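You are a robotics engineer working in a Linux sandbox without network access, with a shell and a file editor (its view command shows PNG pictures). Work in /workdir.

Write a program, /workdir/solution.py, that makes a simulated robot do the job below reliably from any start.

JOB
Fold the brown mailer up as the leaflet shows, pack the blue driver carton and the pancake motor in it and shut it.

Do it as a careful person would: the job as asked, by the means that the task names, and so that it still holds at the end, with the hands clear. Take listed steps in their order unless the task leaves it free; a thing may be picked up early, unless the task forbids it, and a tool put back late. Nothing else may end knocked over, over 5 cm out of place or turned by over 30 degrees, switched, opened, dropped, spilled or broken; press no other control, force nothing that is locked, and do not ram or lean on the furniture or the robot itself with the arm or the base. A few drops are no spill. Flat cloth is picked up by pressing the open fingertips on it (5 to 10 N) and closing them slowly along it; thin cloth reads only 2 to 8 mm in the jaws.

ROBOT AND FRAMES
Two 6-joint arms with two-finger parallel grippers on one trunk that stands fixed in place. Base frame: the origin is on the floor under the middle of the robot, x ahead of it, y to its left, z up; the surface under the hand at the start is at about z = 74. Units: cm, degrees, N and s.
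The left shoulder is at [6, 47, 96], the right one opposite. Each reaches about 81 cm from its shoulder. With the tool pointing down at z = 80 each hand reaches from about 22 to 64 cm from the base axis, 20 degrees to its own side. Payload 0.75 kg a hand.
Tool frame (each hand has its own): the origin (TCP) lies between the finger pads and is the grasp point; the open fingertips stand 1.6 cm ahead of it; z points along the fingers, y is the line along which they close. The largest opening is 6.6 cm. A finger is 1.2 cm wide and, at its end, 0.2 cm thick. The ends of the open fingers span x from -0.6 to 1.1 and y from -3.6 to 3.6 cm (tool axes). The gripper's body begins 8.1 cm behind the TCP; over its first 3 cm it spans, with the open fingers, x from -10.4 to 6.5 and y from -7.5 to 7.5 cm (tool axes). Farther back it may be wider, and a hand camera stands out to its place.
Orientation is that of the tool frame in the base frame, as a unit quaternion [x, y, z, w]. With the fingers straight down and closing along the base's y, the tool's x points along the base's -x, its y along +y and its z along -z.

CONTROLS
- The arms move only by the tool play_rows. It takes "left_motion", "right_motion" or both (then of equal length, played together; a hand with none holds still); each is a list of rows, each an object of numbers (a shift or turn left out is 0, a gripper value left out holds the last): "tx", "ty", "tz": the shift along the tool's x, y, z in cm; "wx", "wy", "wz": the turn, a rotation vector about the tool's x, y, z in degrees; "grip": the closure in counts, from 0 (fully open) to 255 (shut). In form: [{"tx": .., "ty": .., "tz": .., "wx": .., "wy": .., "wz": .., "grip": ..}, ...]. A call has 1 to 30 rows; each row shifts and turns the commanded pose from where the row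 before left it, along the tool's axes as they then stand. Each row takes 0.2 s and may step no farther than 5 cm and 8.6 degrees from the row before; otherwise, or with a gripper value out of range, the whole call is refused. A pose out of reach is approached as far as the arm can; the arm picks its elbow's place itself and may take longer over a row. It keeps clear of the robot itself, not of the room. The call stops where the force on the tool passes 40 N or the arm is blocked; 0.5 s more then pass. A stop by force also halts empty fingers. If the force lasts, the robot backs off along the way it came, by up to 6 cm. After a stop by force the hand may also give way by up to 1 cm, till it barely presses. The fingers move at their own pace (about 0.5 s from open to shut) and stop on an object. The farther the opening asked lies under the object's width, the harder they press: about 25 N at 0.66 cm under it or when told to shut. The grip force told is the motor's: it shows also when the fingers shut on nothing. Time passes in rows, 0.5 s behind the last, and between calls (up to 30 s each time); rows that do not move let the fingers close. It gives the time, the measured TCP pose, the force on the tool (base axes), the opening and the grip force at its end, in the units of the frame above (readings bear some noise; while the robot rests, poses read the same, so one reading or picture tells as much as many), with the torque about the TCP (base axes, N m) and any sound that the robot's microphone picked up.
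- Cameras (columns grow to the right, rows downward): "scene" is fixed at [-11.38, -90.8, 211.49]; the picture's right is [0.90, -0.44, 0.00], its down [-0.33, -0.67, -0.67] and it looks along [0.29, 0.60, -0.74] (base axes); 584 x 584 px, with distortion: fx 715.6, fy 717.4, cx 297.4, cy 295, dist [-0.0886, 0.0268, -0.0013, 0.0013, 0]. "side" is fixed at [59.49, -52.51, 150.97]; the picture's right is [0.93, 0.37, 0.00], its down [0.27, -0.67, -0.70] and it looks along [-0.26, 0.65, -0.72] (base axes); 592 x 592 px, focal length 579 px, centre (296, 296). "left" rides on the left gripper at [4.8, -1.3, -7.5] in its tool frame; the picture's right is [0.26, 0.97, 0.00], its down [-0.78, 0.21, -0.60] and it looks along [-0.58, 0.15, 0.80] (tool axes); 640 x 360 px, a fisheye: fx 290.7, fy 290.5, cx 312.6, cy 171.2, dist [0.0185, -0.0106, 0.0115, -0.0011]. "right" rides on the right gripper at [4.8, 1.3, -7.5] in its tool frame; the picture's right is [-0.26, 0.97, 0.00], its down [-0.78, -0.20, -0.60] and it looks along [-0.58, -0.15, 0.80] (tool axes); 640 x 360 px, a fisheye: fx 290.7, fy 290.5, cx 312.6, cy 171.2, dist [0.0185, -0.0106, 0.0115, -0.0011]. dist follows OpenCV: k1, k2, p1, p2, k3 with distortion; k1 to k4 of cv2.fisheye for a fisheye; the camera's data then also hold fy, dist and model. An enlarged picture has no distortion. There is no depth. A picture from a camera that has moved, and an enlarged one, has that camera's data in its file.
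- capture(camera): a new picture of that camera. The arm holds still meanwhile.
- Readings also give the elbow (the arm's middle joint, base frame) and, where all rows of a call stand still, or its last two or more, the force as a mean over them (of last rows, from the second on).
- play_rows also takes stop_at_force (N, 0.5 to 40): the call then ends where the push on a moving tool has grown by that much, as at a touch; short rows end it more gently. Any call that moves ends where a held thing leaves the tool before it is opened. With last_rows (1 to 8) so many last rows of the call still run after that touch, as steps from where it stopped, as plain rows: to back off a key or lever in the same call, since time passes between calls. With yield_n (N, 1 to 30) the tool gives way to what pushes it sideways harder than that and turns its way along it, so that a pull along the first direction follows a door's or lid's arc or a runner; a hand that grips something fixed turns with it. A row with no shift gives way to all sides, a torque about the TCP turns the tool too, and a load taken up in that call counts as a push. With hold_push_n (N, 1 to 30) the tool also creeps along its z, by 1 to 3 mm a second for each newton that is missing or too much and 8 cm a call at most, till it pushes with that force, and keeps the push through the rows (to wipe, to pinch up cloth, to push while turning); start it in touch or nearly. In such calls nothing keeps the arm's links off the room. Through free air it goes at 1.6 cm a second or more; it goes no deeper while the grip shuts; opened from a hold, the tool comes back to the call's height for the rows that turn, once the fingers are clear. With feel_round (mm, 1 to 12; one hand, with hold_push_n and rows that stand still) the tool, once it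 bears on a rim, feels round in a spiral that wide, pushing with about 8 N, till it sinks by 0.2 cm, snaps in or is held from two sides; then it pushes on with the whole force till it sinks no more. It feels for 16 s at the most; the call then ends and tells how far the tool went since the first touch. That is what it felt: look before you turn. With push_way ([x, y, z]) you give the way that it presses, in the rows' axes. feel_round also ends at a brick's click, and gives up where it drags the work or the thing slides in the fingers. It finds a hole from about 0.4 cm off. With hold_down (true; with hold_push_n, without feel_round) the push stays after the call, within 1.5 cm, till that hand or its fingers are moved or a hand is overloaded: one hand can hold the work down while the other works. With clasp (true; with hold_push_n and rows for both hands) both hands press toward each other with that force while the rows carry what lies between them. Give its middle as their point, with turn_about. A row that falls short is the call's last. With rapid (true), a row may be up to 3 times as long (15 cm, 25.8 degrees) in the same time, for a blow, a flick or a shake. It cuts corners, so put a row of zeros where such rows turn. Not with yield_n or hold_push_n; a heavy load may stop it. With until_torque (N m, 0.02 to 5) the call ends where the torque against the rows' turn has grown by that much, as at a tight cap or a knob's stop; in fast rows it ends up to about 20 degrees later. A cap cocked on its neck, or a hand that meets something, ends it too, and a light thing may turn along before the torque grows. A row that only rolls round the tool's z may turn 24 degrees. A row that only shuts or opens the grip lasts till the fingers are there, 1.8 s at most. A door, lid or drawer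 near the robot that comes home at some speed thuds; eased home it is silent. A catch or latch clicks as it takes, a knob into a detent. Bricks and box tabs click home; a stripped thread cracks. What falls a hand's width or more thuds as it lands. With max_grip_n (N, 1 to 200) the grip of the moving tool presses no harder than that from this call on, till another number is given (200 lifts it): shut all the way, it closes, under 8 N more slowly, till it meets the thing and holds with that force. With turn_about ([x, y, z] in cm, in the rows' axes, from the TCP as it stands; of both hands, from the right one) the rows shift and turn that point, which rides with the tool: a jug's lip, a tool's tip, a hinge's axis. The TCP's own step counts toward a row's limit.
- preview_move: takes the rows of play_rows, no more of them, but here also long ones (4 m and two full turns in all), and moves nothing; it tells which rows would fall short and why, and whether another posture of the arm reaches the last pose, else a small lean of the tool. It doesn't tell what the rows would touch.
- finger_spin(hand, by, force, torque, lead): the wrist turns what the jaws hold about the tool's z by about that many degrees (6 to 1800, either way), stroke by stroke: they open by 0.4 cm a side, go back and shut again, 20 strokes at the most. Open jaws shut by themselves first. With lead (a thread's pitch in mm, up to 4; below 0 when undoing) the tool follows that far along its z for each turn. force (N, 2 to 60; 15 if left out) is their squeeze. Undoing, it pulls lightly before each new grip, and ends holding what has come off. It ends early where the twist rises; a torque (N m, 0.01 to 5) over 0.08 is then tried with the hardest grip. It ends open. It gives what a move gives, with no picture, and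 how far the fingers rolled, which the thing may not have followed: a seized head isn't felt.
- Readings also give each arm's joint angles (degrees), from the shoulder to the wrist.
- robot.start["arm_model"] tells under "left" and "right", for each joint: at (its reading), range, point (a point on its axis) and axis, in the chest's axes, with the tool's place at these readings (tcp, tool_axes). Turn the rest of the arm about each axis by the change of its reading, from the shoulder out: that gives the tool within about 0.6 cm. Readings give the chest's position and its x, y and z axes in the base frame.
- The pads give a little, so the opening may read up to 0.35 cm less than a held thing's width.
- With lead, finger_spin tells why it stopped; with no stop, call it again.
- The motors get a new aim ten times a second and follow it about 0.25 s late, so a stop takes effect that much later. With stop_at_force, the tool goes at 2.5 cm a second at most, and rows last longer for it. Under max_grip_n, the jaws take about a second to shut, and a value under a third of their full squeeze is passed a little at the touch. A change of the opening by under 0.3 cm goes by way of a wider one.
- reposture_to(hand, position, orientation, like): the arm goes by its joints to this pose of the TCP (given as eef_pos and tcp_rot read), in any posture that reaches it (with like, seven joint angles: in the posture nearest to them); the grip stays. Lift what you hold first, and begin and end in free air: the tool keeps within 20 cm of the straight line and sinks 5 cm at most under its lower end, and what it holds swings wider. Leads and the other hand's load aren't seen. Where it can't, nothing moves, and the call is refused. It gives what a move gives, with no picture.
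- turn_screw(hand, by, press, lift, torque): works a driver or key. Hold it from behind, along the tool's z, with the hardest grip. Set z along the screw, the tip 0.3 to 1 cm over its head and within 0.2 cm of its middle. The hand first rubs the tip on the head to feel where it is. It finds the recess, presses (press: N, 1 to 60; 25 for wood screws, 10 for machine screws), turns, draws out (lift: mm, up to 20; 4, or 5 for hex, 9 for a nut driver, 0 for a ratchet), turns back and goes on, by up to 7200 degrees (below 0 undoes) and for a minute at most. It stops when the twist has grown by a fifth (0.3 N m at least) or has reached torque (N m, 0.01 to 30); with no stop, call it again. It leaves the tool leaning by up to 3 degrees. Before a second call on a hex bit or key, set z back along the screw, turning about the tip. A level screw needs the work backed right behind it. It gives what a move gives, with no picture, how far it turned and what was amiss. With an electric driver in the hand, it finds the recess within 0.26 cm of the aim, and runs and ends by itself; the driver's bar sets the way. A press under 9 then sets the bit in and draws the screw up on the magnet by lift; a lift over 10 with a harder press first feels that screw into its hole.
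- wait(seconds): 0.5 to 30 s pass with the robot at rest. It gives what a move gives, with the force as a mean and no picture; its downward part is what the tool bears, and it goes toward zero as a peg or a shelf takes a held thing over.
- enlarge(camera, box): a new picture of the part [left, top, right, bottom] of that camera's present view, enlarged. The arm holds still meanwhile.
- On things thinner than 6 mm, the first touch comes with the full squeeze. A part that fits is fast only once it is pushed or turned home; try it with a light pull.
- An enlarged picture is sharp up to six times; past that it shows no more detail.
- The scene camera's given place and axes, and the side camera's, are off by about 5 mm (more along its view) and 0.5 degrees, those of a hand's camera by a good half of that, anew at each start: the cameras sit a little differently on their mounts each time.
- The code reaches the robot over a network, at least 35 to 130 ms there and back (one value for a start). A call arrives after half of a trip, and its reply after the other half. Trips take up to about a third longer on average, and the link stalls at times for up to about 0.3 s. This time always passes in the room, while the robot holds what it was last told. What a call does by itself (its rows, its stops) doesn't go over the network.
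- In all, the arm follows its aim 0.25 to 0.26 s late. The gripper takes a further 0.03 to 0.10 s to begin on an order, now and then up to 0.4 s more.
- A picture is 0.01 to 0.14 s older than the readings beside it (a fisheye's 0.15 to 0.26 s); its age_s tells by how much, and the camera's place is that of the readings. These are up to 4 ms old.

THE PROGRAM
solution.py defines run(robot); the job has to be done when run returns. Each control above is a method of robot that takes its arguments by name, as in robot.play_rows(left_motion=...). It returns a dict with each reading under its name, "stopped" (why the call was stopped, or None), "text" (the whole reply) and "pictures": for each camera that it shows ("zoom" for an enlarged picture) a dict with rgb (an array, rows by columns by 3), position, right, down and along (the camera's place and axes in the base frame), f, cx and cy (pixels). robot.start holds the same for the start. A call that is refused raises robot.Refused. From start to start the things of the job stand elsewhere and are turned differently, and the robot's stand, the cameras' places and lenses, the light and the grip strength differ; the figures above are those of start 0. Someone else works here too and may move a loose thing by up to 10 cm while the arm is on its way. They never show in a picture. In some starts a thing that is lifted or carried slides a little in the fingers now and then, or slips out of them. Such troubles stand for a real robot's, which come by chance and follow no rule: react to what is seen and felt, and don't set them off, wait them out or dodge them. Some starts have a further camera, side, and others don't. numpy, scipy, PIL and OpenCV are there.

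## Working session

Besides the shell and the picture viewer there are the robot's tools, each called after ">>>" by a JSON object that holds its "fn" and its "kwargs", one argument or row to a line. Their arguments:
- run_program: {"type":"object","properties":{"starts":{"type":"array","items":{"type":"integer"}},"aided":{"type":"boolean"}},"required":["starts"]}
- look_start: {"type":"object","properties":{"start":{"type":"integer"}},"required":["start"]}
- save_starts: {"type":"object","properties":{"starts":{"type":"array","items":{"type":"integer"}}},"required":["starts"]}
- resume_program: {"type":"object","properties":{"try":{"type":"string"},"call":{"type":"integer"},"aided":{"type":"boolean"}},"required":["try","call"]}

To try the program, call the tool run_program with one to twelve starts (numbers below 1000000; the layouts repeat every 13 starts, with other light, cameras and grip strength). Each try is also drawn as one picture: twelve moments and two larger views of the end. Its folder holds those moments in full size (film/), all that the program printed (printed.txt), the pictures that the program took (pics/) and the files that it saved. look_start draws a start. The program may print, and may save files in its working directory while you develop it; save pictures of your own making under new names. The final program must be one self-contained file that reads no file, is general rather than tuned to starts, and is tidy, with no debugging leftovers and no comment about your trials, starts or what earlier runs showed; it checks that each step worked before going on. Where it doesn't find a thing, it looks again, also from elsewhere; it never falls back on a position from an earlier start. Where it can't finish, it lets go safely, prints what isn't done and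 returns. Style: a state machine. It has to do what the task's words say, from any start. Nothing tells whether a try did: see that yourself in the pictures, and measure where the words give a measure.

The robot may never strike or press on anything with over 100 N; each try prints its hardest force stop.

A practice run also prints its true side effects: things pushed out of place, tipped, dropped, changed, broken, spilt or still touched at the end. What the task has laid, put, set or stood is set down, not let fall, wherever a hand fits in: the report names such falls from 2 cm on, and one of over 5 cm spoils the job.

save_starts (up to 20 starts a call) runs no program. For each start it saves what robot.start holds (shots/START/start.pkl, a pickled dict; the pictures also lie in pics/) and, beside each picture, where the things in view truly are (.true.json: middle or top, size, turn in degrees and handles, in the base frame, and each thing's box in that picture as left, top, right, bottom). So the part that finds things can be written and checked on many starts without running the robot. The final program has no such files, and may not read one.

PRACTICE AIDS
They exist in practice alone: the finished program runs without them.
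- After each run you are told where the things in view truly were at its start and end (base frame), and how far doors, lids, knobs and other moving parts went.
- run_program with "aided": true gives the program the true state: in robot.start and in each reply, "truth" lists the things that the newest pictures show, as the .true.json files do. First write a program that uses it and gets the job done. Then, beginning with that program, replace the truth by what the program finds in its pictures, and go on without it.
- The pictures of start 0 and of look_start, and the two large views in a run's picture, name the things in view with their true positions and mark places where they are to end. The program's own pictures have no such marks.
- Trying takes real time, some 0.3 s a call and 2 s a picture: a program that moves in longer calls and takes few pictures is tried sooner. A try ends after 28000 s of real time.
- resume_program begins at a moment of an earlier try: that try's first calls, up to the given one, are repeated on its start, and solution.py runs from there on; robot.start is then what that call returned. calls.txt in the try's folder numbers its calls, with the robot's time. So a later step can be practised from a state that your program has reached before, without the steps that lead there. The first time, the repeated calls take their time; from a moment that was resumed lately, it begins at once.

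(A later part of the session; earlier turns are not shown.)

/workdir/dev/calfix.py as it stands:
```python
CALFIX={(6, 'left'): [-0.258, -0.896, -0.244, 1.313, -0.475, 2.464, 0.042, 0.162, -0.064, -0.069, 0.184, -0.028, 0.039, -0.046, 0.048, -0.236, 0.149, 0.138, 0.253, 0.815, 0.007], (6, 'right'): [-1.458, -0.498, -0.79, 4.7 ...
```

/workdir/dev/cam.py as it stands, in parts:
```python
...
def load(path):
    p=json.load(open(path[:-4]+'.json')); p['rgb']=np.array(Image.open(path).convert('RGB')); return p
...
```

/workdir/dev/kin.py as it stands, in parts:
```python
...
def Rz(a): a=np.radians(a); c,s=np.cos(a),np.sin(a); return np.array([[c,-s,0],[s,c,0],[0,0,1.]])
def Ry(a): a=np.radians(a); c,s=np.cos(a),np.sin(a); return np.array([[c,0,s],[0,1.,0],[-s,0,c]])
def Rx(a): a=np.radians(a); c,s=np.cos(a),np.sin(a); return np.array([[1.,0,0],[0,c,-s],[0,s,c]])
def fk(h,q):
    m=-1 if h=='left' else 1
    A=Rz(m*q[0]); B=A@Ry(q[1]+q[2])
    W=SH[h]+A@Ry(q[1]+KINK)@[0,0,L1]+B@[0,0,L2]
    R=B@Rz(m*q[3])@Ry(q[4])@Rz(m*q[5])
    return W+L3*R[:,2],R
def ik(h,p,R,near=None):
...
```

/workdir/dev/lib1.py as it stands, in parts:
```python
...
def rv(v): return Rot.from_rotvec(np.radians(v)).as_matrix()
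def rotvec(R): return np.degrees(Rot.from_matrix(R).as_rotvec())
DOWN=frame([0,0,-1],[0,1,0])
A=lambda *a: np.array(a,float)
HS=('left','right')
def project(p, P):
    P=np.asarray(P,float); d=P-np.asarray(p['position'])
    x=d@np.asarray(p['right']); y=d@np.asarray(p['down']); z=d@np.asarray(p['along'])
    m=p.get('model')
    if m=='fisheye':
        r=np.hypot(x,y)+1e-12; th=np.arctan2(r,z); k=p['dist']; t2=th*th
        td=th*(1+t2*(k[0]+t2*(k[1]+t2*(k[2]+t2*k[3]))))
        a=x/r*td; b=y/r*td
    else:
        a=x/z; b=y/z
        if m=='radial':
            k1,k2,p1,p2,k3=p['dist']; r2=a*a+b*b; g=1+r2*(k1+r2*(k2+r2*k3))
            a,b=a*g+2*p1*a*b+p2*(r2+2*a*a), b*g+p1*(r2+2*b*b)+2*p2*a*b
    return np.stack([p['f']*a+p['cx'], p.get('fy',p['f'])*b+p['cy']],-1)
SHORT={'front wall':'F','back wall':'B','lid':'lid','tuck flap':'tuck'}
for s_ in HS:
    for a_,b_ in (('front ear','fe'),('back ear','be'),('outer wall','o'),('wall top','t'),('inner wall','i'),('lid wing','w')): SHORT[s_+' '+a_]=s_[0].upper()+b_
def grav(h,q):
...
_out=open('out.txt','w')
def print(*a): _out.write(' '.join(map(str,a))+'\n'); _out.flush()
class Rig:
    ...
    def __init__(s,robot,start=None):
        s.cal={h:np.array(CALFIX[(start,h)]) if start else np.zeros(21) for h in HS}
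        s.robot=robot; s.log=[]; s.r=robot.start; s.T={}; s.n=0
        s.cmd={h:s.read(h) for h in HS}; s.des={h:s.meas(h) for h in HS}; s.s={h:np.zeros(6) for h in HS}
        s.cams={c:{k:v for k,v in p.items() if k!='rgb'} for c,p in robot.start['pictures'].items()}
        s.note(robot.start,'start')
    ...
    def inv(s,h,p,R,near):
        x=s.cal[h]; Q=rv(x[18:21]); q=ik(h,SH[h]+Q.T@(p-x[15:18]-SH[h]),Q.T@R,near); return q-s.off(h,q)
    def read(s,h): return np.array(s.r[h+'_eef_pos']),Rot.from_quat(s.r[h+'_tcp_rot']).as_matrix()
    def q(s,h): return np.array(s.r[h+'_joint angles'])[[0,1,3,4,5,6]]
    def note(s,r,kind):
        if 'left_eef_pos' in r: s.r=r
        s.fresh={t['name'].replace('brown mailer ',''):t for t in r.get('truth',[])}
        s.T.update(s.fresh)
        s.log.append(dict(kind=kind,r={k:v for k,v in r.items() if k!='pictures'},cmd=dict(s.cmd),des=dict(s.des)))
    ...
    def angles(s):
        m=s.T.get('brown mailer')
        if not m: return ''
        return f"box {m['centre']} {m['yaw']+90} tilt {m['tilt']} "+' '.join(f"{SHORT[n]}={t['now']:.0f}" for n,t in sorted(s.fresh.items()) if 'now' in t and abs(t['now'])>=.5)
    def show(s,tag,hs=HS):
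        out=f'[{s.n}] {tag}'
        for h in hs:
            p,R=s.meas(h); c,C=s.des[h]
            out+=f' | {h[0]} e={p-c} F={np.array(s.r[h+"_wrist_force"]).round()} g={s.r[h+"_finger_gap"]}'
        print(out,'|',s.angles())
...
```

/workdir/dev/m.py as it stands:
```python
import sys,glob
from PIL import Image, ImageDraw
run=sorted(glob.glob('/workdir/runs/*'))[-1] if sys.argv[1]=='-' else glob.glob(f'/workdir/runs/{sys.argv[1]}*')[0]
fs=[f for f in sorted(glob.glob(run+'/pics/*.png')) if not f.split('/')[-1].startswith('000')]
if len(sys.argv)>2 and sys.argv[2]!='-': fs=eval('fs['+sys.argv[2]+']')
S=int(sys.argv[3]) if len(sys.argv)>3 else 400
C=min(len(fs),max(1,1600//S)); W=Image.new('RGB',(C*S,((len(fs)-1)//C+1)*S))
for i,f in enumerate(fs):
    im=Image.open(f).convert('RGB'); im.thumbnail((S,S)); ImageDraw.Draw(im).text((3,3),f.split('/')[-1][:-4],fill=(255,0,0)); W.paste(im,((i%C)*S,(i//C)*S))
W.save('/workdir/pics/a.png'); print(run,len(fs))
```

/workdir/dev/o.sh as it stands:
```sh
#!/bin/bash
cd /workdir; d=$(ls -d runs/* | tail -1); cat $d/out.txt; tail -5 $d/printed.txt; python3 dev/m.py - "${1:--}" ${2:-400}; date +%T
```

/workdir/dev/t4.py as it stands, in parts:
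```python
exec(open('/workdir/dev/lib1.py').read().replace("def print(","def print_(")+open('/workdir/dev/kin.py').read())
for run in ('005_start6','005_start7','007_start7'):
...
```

```bash
cd /workdir; cat > dev/t5.py <<'E'
exec(open('/workdir/dev/lib1.py').read().replace("def print(","def print_(")+open('/workdir/dev/kin.py').read())
from scipy.optimize import least_squares
F=pickle.load(open('/workdir/runs/008_start7/fr.pkl','rb')); st=pickle.load(open('/workdir/shots/7/start.pkl','rb'))
PO=[(32,30,88,0,0,0),(32,13,84,0,0,0),(44,14,84,30,0,0),(30,20,86,55,0,0),(50,35,90,0,-60,0),(40,12,90,40,0,-20),(32,30,88,0,0,0)]
S=A(1,1,-1,1,1,1)
for h,m in zip(HS,(1,-1)):
    D=[]
    for i,d in enumerate([d for d in F if d[0]==h]):
        x,y,z,tilt,yaw,pitch=PO[i//8]; q=ik(h,A(x,m*y,z),Rx(-m*tilt)@Ry(-pitch)@Rz(m*yaw)@DOWN)+S*d[2][1]
        D.append((fk(h,q),q+d[3],S*[1,1,1,-1,-1,-1,-1,1][i%8],d[4]))
    p0=np.array(st[h+'_eef_pos'])
    def res(x,raw=False):
        o=[]
        for (pc,Rc),q,s,g in D:
            Q=rv(x[3:6]); qc=ik(h,p0+x[:3]+Q@(pc-p0),Q@Rc,q)
            o.append(q-(qc-s*(x[6:12]+A(0,x[12]*g[1],x[13]*g[2],0,0,0))+A(0,x[14]*g[1],x[15]*g[2],x[16]*g[3],x[17]*g[4],0)))
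        o=np.array(o)
        return o if raw else np.r_[(o/.15).ravel(),x/1]
    x=least_squares(res,np.zeros(18)).x; o=res(x,True); print(h,'X',x[:6],'band',x[6:12],x[12:14].round(3),'sag',x[14:].round(3),'rms',o.std(0)); print(st[h+'_tcp_rot'],rotvec(DOWN@Rot.from_quat(st[h+'_tcp_rot']).as_matrix().T))
E
python3 dev/t5.py; python3 -c "
import pickle
for s in range(13):
    d=pickle.load(open(f'/workdir/shots/{s}/start.pkl','rb')); print(d['left_tcp_rot'],d['right_tcp_rot'],d['left_wrist_force'],d['right_wrist_force'])"
```

```text
left X [ 0.07 -0.04  0.61 -0.26 -1.02 -0.11] band [0.1  0.17 0.21 0.21 0.26 0.08] [0.08 0.06] sag [0.14 0.07 0.51 0.46] rms [0.1  0.12 0.15 0.17 0.17 0.19]
[0.0, 1.0, 0.003, -0.007] [-0.34 -0.8   0.  ]
right X [-0.07 -0.15  0.87  1.09 -0.54  0.08] band [0.08 0.16 0.26 0.21 0.28 0.1 ] [0.08 0.05] sag [ 0.14  0.06  0.48 -2.54] rms [0.13 0.13 0.15 0.18 0.29 0.21]
[-0.002, 1.0, -0.006, -0.005] [ 0.69 -0.57 -0.23]
[0.001, 1.0, 0.002, -0.007] [-0.003, 1.0, -0.007, -0.004] [0.1, -0.2, -0.1] [0.1, 1.4, -0.1]
[0.0, 1.0, 0.002, -0.007] [-0.003, 1.0, -0.007, -0.005] [0.3, -0.3, -0.3] [-1.0, -2.0, -0.6]
[0.0, 1.0, 0.004, -0.006] [-0.003, 1.0, -0.007, -0.004] [0.4, -1.1, -1.0] [-1.0, -0.7, -0.7]
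[0.001, 1.0, 0.002, -0.007] [-0.002, 1.0, -0.007, -0.003] [0.3, 1.1, -0.1] [0.3, 1.1, -0.9]
[0.001, 1.0, 0.002, -0.006] [-0.003, 1.0, -0.007, -0.006] [0.2, 0.1, -0.2] [2.1, 3.8, 1.4]
[0.001, 1.0, 0.004, -0.006] [-0.002, 1.0, -0.007, -0.004] [1.3, 0.4, -0.5] [-0.6, 0.2, 0.0]
[0.002, 1.0, 0.004, -0.004] [-0.003, 1.0, -0.008, -0.004] [0.7, -0.5, 0.3] [-0.9, -1.3, -1.0]
[0.0, 1.0, 0.003, -0.007] [-0.002, 1.0, -0.006, -0.005] [0.2, -0.4, -0.3] [0.3, 0.3, 0.6]
[0.001, 1.0, 0.002, -0.007] [-0.003, 1.0, -0.007, -0.005] [0.8, -1.0, 0.1] [-0.3, -1.6, -0.9]
[0.001, 1.0, 0.004, -0.006] [-0.002, 1.0, -0.007, -0.005] [-0.2, -0.1, -0.4] [-0.8, -1.3, -0.2]
[0.002, 1.0, 0.002, -0.006] [-0.002, 1.0, -0.008, -0.003] [-0.6, 0.0, -0.1] [0.0, 0.7, -0.2]
[0.002, 1.0, 0.002, -0.007] [-0.004, 1.0, -0.005, -0.006] [-1.0, -0.5, 0.0] [0.5, 0.0, 1.5]
[0.002, 1.0, 0.004, -0.007] [-0.003, 1.0, -0.008, -0.004] [0.1, 0.5, 0.3] [0.3, -0.7, 0.7]
```

```bash
cd /workdir; mkdir -p src; cat > src/00_head.py <<'E'
import cv2
import numpy as np
from scipy.spatial.transform import Rotation

TABLE = 74.0
HANDS = ("left", "right")
SIGN = {"left": 1, "right": -1}
OPEN, SHUT = 0, 255


class Trouble(Exception):
    """A step did not work out."""


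# ---------------------------------------------------------------- geometry

def vec(*a):
    return np.array(a, float)


def unit(v):
    v = np.asarray(v, float)
    return v / np.linalg.norm(v)


def turn(v):
    """Rotation matrix of a rotation vector in degrees."""
    return cv2.Rodrigues(np.radians(np.asarray(v, float)))[0]


def turn_of(R):
    return np.degrees(Rotation.from_matrix(R).as_rotvec())


def rx(a):
    return turn((a, 0, 0))


def ry(a):
    return turn((0, a, 0))


def rz(a):
    return turn((0, 0, a))


def cos(a):
    return np.cos(np.radians(a))


def sin(a):
    return np.sin(np.radians(a))


def wrap(a):
    return (a + 180) % 360 - 180


def skew(v):
    return np.array([[0, -v[2], v[1]], [v[2], 0, -v[0]], [-v[1], v[0], 0]])


DOWN = np.diag([-1.0, 1.0, -1.0])
UP = vec(0, 0, 1)
E
cat > src/10_arm.py <<'E'


# ---------------------------------------------------------------- the arms

UPPER_ARM, FOREARM, HAND, KINK = 30.594, 30.0, 20.0, 11.31
LIMITS = np.array([[-175, -104, 2, -175, -105, -175], [175, 70, 178, 175, 126, 175]], float)


def shoulder(hand):
    return vec(6, 47 * SIGN[hand], 96)


def links(hand, q):
    """TCP pose, joint axes and points on these axes for joint angles q."""
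    m = -SIGN[hand]
    waist = rz(m * q[0])
    fore = waist @ ry(q[1] + q[2])
    rolled = fore @ rz(m * q[3])
    R = rolled @ ry(q[4]) @ rz(m * q[5])
    top = shoulder(hand)
    elbow = top + UPPER_ARM * waist @ vec(sin(q[1] + KINK), 0, cos(q[1] + KINK))
    wrist = elbow + FOREARM * fore[:, 2]
    axes = np.array([m * UP, waist[:, 1], waist[:, 1], m * fore[:, 2], rolled[:, 1], m * R[:, 2]])
    return wrist + HAND * R[:, 2], R, axes, np.array([top, top, elbow, wrist, wrist, wrist])


def forward(hand, q):
    return links(hand, q)[:2]


def inverse(hand, p, R, near=None):
    m = -SIGN[hand]
    w = p - HAND * R[:, 2] - shoulder(hand)
    heading = np.degrees(np.arctan2(w[1], w[0]))
    bend = np.arccos(np.clip((w @ w - UPPER_ARM ** 2 - FOREARM ** 2) / (2 * UPPER_ARM * FOREARM), -1, 1))
    lean = np.arctan2(np.hypot(w[0], w[1]), w[2]) - np.arctan2(FOREARM * np.sin(bend), UPPER_ARM + FOREARM * np.cos(bend))
    lean, bend = np.degrees(lean) - KINK, np.degrees(bend) + KINK
    M = (rz(heading) @ ry(lean + bend)).T @ R
    a, b, c = np.degrees([np.arctan2(M[1, 2], M[0, 2]), np.arccos(np.clip(M[2, 2], -1, 1)), np.arctan2(M[2, 1], -M[2, 0])])
    if near is None:
        return vec(m * heading, lean, bend, m * a, b, m * c)
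    both = [vec(m * heading, lean, bend, m * (a + k), s * b, m * (c + k)) for k, s in ((0, 1), (180, -1))]
    for q in both:
        q[[3, 5]] = near[[3, 5]] + wrap(q[[3, 5]] - near[[3, 5]])
    return min(both, key=lambda q: np.abs(q - near).sum())


def jacobian(hand, q):
    """TCP shift (cm) and turn (degrees) per degree of each joint."""
    p, _, axes, points = links(hand, q)
    return np.vstack([np.radians(np.cross(axes, p - points)).T, axes.T])


def weight(hand, q):
    """Rough torque of gravity on each joint, in N m."""
    _, R, axes, pts = links(hand, q)
    masses = ((0.8, 0.25 * pts[0] + 0.75 * pts[2], 2), (0.9, (pts[2] + pts[3]) / 2, 3), (1.0, pts[3] + 8 * R[:, 2], 5))
    torque = np.zeros(6)
    for kg, at, n in masses:
        torque[:n] -= 0.0981 * kg * np.cross(axes[:n], at - pts[:n])[:, 2]
    return torque


def true_pose(hand, q, cal):
    """Where the tool really is for joint readings q. cal: joint offsets, camera mount, flex, base."""
    p, R = forward(hand, q + joint_error(hand, q, cal))
    Q = turn(cal[18:21])
    return shoulder(hand) + Q @ (p - shoulder(hand)) + cal[15:18], Q @ R


def joint_error(hand, q, cal):
    return cal[:6] + weight(hand, q) * vec(0, cal[12], cal[13], cal[14], cal[14], 0)


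class Arm:
    """One arm: its calibration, and a learnt model of how its soft joints trail their command."""

    def __init__(self, hand, reading):
        self.hand = hand
        self.cal = np.zeros(21)
        self.read(reading)
        self.lag = vec(0.1, 0.17, 0.23, 0.21, 0.27, 0.1, 0.08, 0.055, 0.14, 0.065, 0.45)
        self.cov = np.diag(np.r_[np.zeros(6), np.full(6, 0.06), 0.015, 0.02, 0.02, 0.03, 0.2] ** 2)
        self.way = np.zeros(6)
        self.run = np.zeros(6)
        self.restart(forward(hand, self.q - self.trail(self.q) @ self.lag), 0.5)

    def read(self, reading):
        self.tcp = vec(*reading[self.hand + "_eef_pos"]), Rotation.from_quat(reading[self.hand + "_tcp_rot"]).as_matrix()
        self.q = inverse(self.hand, *self.tcp, vec(*reading[self.hand + "_joint angles"])[[0, 1, 3, 4, 5, 6]])
        self.gap = reading[self.hand + "_finger_gap"]
        self.force = vec(*reading[self.hand + "_wrist_force"])

    @property
    def pose(self):
        return true_pose(self.hand, self.q, self.cal)

    def restart(self, command, doubt):
        """Take up a commanded pose that is known only to within doubt."""
        self.command, self.goal, self.q_goal = command, self.pose, self.q
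        self.cov[:6] = 0
        self.cov[:, :6] = 0
        self.cov[:6, :6] = np.eye(6) * doubt ** 2
        self.run[:] = 0

    def joints(self, p, R, near):
        """The joint readings at which the tool really has this pose."""
        Q, top = turn(self.cal[18:21]), shoulder(self.hand)
        q = inverse(self.hand, top + Q.T @ (p - self.cal[15:18] - top), Q.T @ R, near)
        return q - joint_error(self.hand, q, self.cal)

    def trail(self, q):
        """Joint lag as a linear function of self.lag: friction, its growth with load, and sag."""
        g = weight(self.hand, q)
        M = np.zeros((6, 11))
        M[:, :6] = -np.diag(self.way)
        M[1, 6], M[2, 7] = -self.way[1] * abs(g[1]), -self.way[2] * abs(g[2])
        M[1, 8], M[2, 9], M[3, 10], M[4, 10] = g[1:5]
        return M

    def row(self, p, R):
        """The row that brings the tool to this true pose, with the lag made up for."""
        q = self.joints(p, R, self.q_goal)
        step = q - self.q_goal
        self.way = np.clip(self.way + step / 0.08, -1, 1)
        self.run = np.where(step * self.run < 0, 0, self.run) + step
        self.goal, self.q_goal = (p, R), q
        (p0, R0), (p1, R1) = self.command, forward(self.hand, q - self.trail(q) @ self.lag)
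        shift, spin = R0.T @ (p1 - p0), turn_of(R0.T @ R1)
        shift, spin = shift / max(1, np.linalg.norm(shift) / 4.95), spin / max(1, np.linalg.norm(spin) / 8.5)
        self.command = p0 + R0 @ shift, R0 @ turn(spin)
        carry = np.eye(17)
        carry[:3, 3:6] = -np.radians(skew(R0 @ shift))
        self.cov = carry @ self.cov @ carry.T
        return dict(zip(("tx", "ty", "tz", "wx", "wy", "wz"), map(float, np.r_[shift, spin])))

    def learn(self):
        """Kalman update of the commanded pose and the lag from a reading taken in free air."""
        q = inverse(self.hand, *self.command, self.q)
        M, J = self.trail(q), jacobian(self.hand, self.q)
        p, R = forward(self.hand, q + M @ self.lag)
        miss = np.r_[self.tcp[0] - p, turn_of(self.tcp[1] @ R.T)]
        if np.linalg.norm(miss[:3]) > 1.5:
            return
        H = np.hstack([np.eye(6), J @ M])
        spread = np.where(np.abs(self.run) > 0.3, 0.14, 0.4)
        noise = J @ np.diag(spread ** 2) @ J.T + np.diag(vec(0.02, 0.02, 0.02, 0.08, 0.08, 0.08) ** 2)
        self.cov[:6, :6] += np.eye(6) * 0.02 ** 2
        K = self.cov @ H.T @ np.linalg.inv(H @ self.cov @ H.T + noise)
        x = K @ miss
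        self.cov = (np.eye(17) - K @ H) @ self.cov
        self.command = self.command[0] + x[:3], turn(x[3:6]) @ self.command[1]
        self.lag = self.lag + x[6:]


class Rig:
    """Both arms. A waypoint is (position, orientation) or (position, orientation, grip), in true poses."""

    def __init__(self, robot):
        self.robot = robot
        self.arms = {hand: Arm(hand, robot.start) for hand in HANDS}
        self.heard = ""

    def call(self, name, **arguments):
        reply = getattr(self.robot, name)(**arguments)
        if "left_eef_pos" in reply:
            for arm in self.arms.values():
                arm.read(reply)
        self.heard += " ".join(line for line in reply["text"].split("\n") if "click" in line)
        return reply

    def move(self, paths, speed=3.0, free=False, rest=0, **options):
        """Play waypoint lists, in step for both hands. free: it ends in the air, so the lag can be learnt."""
        paths = {hand: path if isinstance(path, list) else [path] for hand, path in paths.items()}
        tracks = {hand: [self.arms[hand].goal + (None,)] for hand in paths}
        legs = max(map(len, paths.values()))
        for i in range(legs):
            ends = {hand: path[min(i, len(path) - 1)] for hand, path in paths.items()}
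            shifts = {hand: ends[hand][0] - tracks[hand][-1][0] for hand in paths}
            spins = {hand: turn_of(tracks[hand][-1][1].T @ ends[hand][1]) for hand in paths}
            length = max(max(np.linalg.norm(shifts[h]) / speed, np.linalg.norm(spins[h]) / min(6.5, 2 + 3 * speed)) for h in paths)
            shares = list(np.linspace(0, 1, max(1, int(np.ceil(length))) + 1)[1:])
            if free and i == legs - 1 and speed > 1 and length > 0.5:
                shares[-1:] = [1 - k / len(shares) for k in (0.35, 0.12, 0)]
            for hand, end in ends.items():
                p, R = tracks[hand][-1][:2]
                grip = end[2] if len(end) > 2 else None
                tracks[hand] += [(p + s * shifts[hand], R @ turn(s * spins[hand]), grip) for s in shares]
        tracks = {hand: track[1:] + track[-1:] * rest for hand, track in tracks.items()}
        for first in range(0, len(next(iter(tracks.values()))), 30):
            motion = {hand + "_motion": [dict(self.arms[hand].row(p, R), **({} if grip is None else {"grip": int(grip)}))
                                         for p, R, grip in track[first:first + 30]] for hand, track in tracks.items()}
            reply = self.call("play_rows", **motion, **options)
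            if reply["stopped"]:
                for hand in paths:
                    self.arms[hand].restart(self.arms[hand].tcp, 0.3)
                return reply["stopped"]
        if free:
            for hand in paths:
                self.arms[hand].learn()
        return None
E
cat > dev/dbg.py <<'E'

import pickle, time, builtins
np.set_printoptions(precision=2,suppress=True,linewidth=200)
_out=open('out.txt','w')
def print(*a): _out.write(' '.join(map(str,a))+'\n'); _out.flush()
SHORT={'front wall':'F','back wall':'B','lid':'lid','tuck flap':'tuck'}
for s_ in HANDS:
    for a_,b_ in (('front ear','fe'),('back ear','be'),('outer wall','o'),('wall top','t'),('inner wall','i'),('lid wing','w')): SHORT[s_+' '+a_]=s_[0].upper()+b_
class DRig(Rig):
    def __init__(s,robot,start=None):
        Rig.__init__(s,robot); s.T={}; s.n=0; s.log=[]
        if start:
            for h,a in s.arms.items(): a.cal=np.array(CALFIX[(start,h)]); a.goal=a.pose
        s.cams={c:{k:v for k,v in p.items() if k!='rgb'} for c,p in robot.start['pictures'].items()}
        s.note(robot.start)
    def note(s,r):
        s.fresh={t['name'].replace('brown mailer ',''):t for t in r.get('truth',[])}; s.T.update(s.fresh); s.t=r.get('time_s',getattr(s,'t',0))
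    def call(s,name,**k):
        r=Rig.call(s,name,**k); s.n+=1; s.note(r)
        if r['stopped']: print('STOP',s.n,r['stopped'][:110])
        for l in r['text'].split('\n'):
            if 'sound' in l or 'click' in l or 'thud' in l or 'short' in l or 'heard' in l: print('   NOTE',s.n,l[:200])
        return r
    def go(s,left=None,right=None,v=3,**k):
        P={h:p for h,p in(('left',left),('right',right)) if p}
        for h,p in P.items():
            for w in (p if isinstance(p,list) else [p]):
                q=s.arms[h].joints(w[0],w[1],s.arms[h].q); d=np.linalg.norm(w[0]-20*w[1][:,2]-shoulder(h))
                if d>60.2 or (q<LIMITS[0]+2).any() or (q>LIMITS[1]-2).any(): print('LIMIT',h,w[0],q.round(),round(d,1))
        return s.move(P,v,**k)
    def angles(s):
        m=s.T.get('brown mailer')
        if not m: return ''
        return f"box {m['centre']} {m['yaw']+90} t{m['tilt']} "+' '.join(f"{SHORT[n]}={t['now']:.0f}" for n,t in sorted(s.fresh.items()) if 'now' in t and abs(t['now'])>=.5)
    def show(s,tag,hs=HANDS,ang=False):
        print(f'[{s.n}] {tag}',*[f'| {h[0]} e={s.arms[h].pose[0]-s.arms[h].goal[0]} F={s.arms[h].force.round().astype(int)}' for h in hs],'| '+s.angles() if ang else '')
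    def look(s,tag,cam='scene',hs=HANDS):
        s.call('capture',camera=cam); s.show(tag,hs,True)
    def zoom(s,cam,P,half,tag=None,hs=()):
        c=s.cams[cam]; u,v=project(c,P); k=half*c['f']/np.linalg.norm(P-c['position'])
        r=s.call('enlarge',camera=cam,box=[int(max(0,u-k)),int(max(0,v-k)),int(min(583,u+k)),int(min(583,v+k))])
        if tag: s.show(tag,hs,True)
        return r
    def box(s):
        m=s.T['brown mailer']; return vec(*m['centre'][:2],74.),rz(m['yaw']+90)
    def warm(s):
        for x,y,z,t in ((32,30,90,0),(40,16,86,30),(30,22,94,20),(36,24,86,30)):
            s.go(left=(vec(x,y+5,z),rx(-t)@DOWN,SHUT),right=(vec(x,-y+5,z),rx(t)@DOWN,SHUT),free=True)
        s.show('warm')
def at(P,R,tip,*g): return (np.asarray(P,float)-R@tip,R,*g)
TIP=vec(0,0,1.6)
E
python3 - <<'E'
s=open('/workdir/dev/lib1.py').read()
a=s.index('def project'); b=s.index('SHORT=')
open('/workdir/dev/proj.py','w').write(s[a:b])
E
cat > dev/b.sh <<'E'
#!/bin/bash
cd /workdir; cat src/00_head.py src/10_arm.py dev/proj.py dev/calfix.py dev/dbg.py "$@" > solution.py
E
cat > dev/e4.py <<'E'
def run(robot):
    g=DRig(robot,7); c,B=g.box(); W=lambda *p: c+B@vec(*p); g.warm()
    Rr=rz(-25)@rx(35)@DOWN; Rl=B@rx(-30)@DOWN; tip=TIP
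    g.go(left=at(W(8.7,18,8),Rl,tip,255),right=at(W(9,-2,6),Rr,TIP,255),free=True); g.show('above')
    g.go(left=at(W(8.7,17,1),Rl,tip),right=at(W(9,-2,1),Rr,TIP),free=True); g.show('near')
    g.go(right=at(W(9,-2,-.8),Rr,TIP),v=.5); g.look('hold')
    c,B=g.box()
    def arc(th,r,off=0): return at(W(8.7,9.48+r*cos(th)+off*sin(th),.15+r*sin(th)-off*cos(th)),Rl,tip)
    g.go(left=[at(W(8.7,15.7,.8),Rl,tip),at(W(8.7,15.7,-.1),Rl,tip)],v=.4); g.show('down')
    g.go(left=at(W(8.7,14.8,-.1),Rl,tip),v=.3); g.show('butt')
    g.go(left=[arc(t,5.3) for t in (0,5,10,15,20,25,30)],v=.3); g.zoom('scene',W(8,12,2),7,'30',HANDS)
    g.go(left=[arc(35,5.2,.2),arc(45,4.8,.4)],v=.3); g.zoom('scene',W(8,12,2),7,'45',HANDS)
    if g.T['left back ear']['now']<20: return
    now=45
    for th in (70,90,110,130,150):
        g.go(left=[arc(t,4.8,.4) for t in np.linspace(now,th,8)],v=1); g.zoom('scene',W(8,12,2),7,f'at {th}',('left',))
        now=max(25,th-70)
        g.go(left=[arc(t,4.8,.4) for t in np.linspace(th,now,6)],v=1); g.zoom('scene',W(8,12,2),7,f'back to {now}')
    g.call('wait',seconds=20); g.look('20 s')
E
dev/b.sh dev/e4.py; python3 -c "
exec(open('/workdir/solution.py').read().replace('def print(','def pr_('))
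q=vec(40,20,100,20,60,30); print(weight('left',q), inverse('left',*forward('left',q)))"; rm -f out.txt
```

```text
[ 0.    7.62  3.72 -0.2  -0.02  0.  ] [ 40.  20. 100.  20.  60.  30.]
```

>>> {"fn": "run_program", "kwargs": {
  "starts": [7],
  "aided": true
}}

```text
start 7: the program ran to its end; ended at 24 s after 14 calls; force stops 0; side effects: spares box back is still touched; picture: runs/009_start7/film.png
truly, at the start (base frame, cm): brown mailer middle [30.1, 9.2, 74.1], turned -80.0 degrees; blue driver carton middle [46.9, 43.0, 74.9], turned -20.0 degrees; brown mailer inside top [30.5, 9.3, 74.3], turned -80.0 degrees; pancake motor middle [35.3, -25.2, 74.9], turned -84.0 degrees; brown mailer left lid wing middle [45.8, 23.3, 74.1], turned to 0.0 degrees (shut 90.0, open 0.0); brown mailer right outer wall middle [32.4, -3.6, 74.1], turned to -0.0 degrees (shut 90.0, open 0.0); brown mailer right front ear middle [23.5, -4.3, 74.1], turned to -0.0 degrees (shut 90.0, open 0.0); brown mailer right wall top middle [33.0, -7.0, 74.1], turned to 0.0 degrees (shut 90.0, open 0.0); brown mailer left back ear middle [36.7, 22.7, 74.1], turned to 0.0 degrees (shut 90.0, open 0.0); brown mailer right inner wall middle [33.7, -10.4, 74.1], turned to 0.0 degrees (shut 90.0, open 0.0); brown mailer front wall middle [21.2, 7.6, 74.1], turned to 0.0 degrees (shut 90.0, open 0.0); brown mailer right back ear middle [41.0, -1.1, 74.1], turned to 0.0 degrees (shut 90.0, open 0.0); brown mailer left inner wall middle [26.5, 28.8, 74.1], turned to 0.0 degrees (shut 90.0, open 0.0); brown mailer left wall top middle [27.2, 25.4, 74.1], turned to 0.0 degrees (shut 90.0, open 0.0); brown mailer back wall middle [39.0, 10.8, 74.1], turned to -0.0 degrees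 (shut 90.0, open 0.0); brown mailer left outer wall middle [27.8, 22.0, 74.1], turned to -0.0 degrees (shut 90.0, open 0.0)
truly, at the end (base frame, cm): brown mailer middle [30.5, 9.8, 74.2], turned -80.0 degrees; blue driver carton middle [46.9, 43.0, 74.9], turned -20.0 degrees; brown mailer inside top [30.8, 9.9, 74.3], turned -80.0 degrees; pancake motor middle [35.3, -25.2, 74.9], turned -84.0 degrees; brown mailer back wall middle [39.4, 11.4, 74.1], turned to 0.0 degrees (shut 90.0, open 0.0); brown mailer left back ear middle [37.1, 23.3, 74.2], turned to 1.1 degrees (shut 90.0, open 0.0); brown mailer right back ear middle [41.4, -0.5, 74.2], turned to 0.0 degrees (shut 90.0, open 0.0); brown mailer left outer wall middle [28.1, 22.6, 74.2], turned to 0.0 degrees (shut 90.0, open 0.0); brown mailer left wall top middle [27.5, 26.0, 74.2], turned to -0.0 degrees (shut 90.0, open 0.0); brown mailer lid middle [48.1, 13.0, 74.2], turned to 0.0 degrees (shut 90.0, open 0.0); brown mailer left lid wing middle [46.2, 23.9, 74.2], turned to 0.0 degrees (shut 90.0, open 0.0); brown mailer left inner wall middle [26.9, 29.4, 74.2], turned to -0.0 degrees (shut 90.0, open 0.0); brown mailer right lid wing middle [50.1, 2.2, 74.2], turned to 0.0 degrees (shut 90.0, open 0.0); brown mailer right outer wall middle [32.8, -3.0, 74.2], turned to 0.0 degrees (shut 90.0, open 0.0); brown mailer right wall top middle [33.4, -6.4, 74.2], turned to -0.0 degrees (shut 90.0, open 0.0); brown mailer front wall middle [21.6, 8.2, 74.2], turned to -0.0 degrees (shut 90.0, open 0.0)
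truly, parts that move: brown mailer left lid wing turns from 90 (shut) to 0 (open) degrees: 0 at the start, 0 to 0 on the way, 0 at the end; brown mailer right outer wall turns from 90 (shut) to 0 (open) degrees: -0 at the start, -0 to -0 on the way, 0 at the end; brown mailer right front ear turns from 90 (shut) to 0 (open) degrees: -0 at the start, -0 to -0 on the way, -0 at the end; brown mailer right wall top turns from 90 (shut) to 0 (open) degrees: 0 at the start, 0 to 0 on the way, -0 at the end; brown mailer left back ear turns from 90 (shut) to 0 (open) degrees: 0 at the start, 0 to 1.1 on the way, 1.1 at the end; brown mailer right inner wall turns from 90 (shut) to 0 (open) degrees: 0 at the start, 0 to 0 on the way, 0 at the end; brown mailer front wall turns from 90 (shut) to 0 (open) degrees: 0 at the start, 0 to 0 on the way, -0 at the end; brown mailer right back ear turns from 90 (shut) to 0 (open) degrees: 0 at the start, 0 to 0 on the way, 0 at the end
```

```bash
cd /workdir; dev/o.sh 1:13 320
```

```text
[4] warm | l e=[-0.01 -0.11  0.12] F=[-5  2  2] | r e=[-0.06 -0.    0.04] F=[-2 -1  2] 
[5] above | l e=[-0.02 -0.06 -0.03] F=[ 1 -1  3] | r e=[-0.11 -0.13 -0.01] F=[-6 -8  2] 
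[6] near | l e=[0.03 0.03 0.08] F=[-4  2  4] | r e=[0.01 0.08 0.14] F=[-3 -7  3] 
[8] hold | l e=[ 0.03  0.02 -0.01] F=[-4  3  4] | r e=[0.2  0.46 1.06] F=[ -6 -10  11] | box [30.3, 9.7, 74.2] 10.0 t0 
[9] down | l e=[ 0.  -0.   0.2] F=[-9  8 16] | r e=[0.29 0.57 1.07] F=[-4 -7 10] 
[10] butt | l e=[-0.13  0.86  0.2 ] F=[-19  17  24] | r e=[0.3  0.57 1.06] F=[-2 -4  9] 
[12] 30 | l e=[-0.01  0.01  0.08] F=[-1  0 -5] | r e=[0.29 0.6  1.07] F=[-2 -4  9] | box [30.4, 9.8, 74.2] 10.0 t0 Lbe=1
[14] 45 | l e=[ 0.   -0.01  0.08] F=[ 1  1 -5] | r e=[0.29 0.6  1.07] F=[-3 -4 10] | box [30.5, 9.8, 74.2] 10.0 t0 Lbe=1
/workdir/runs/009_start7 2
18:06:15
```

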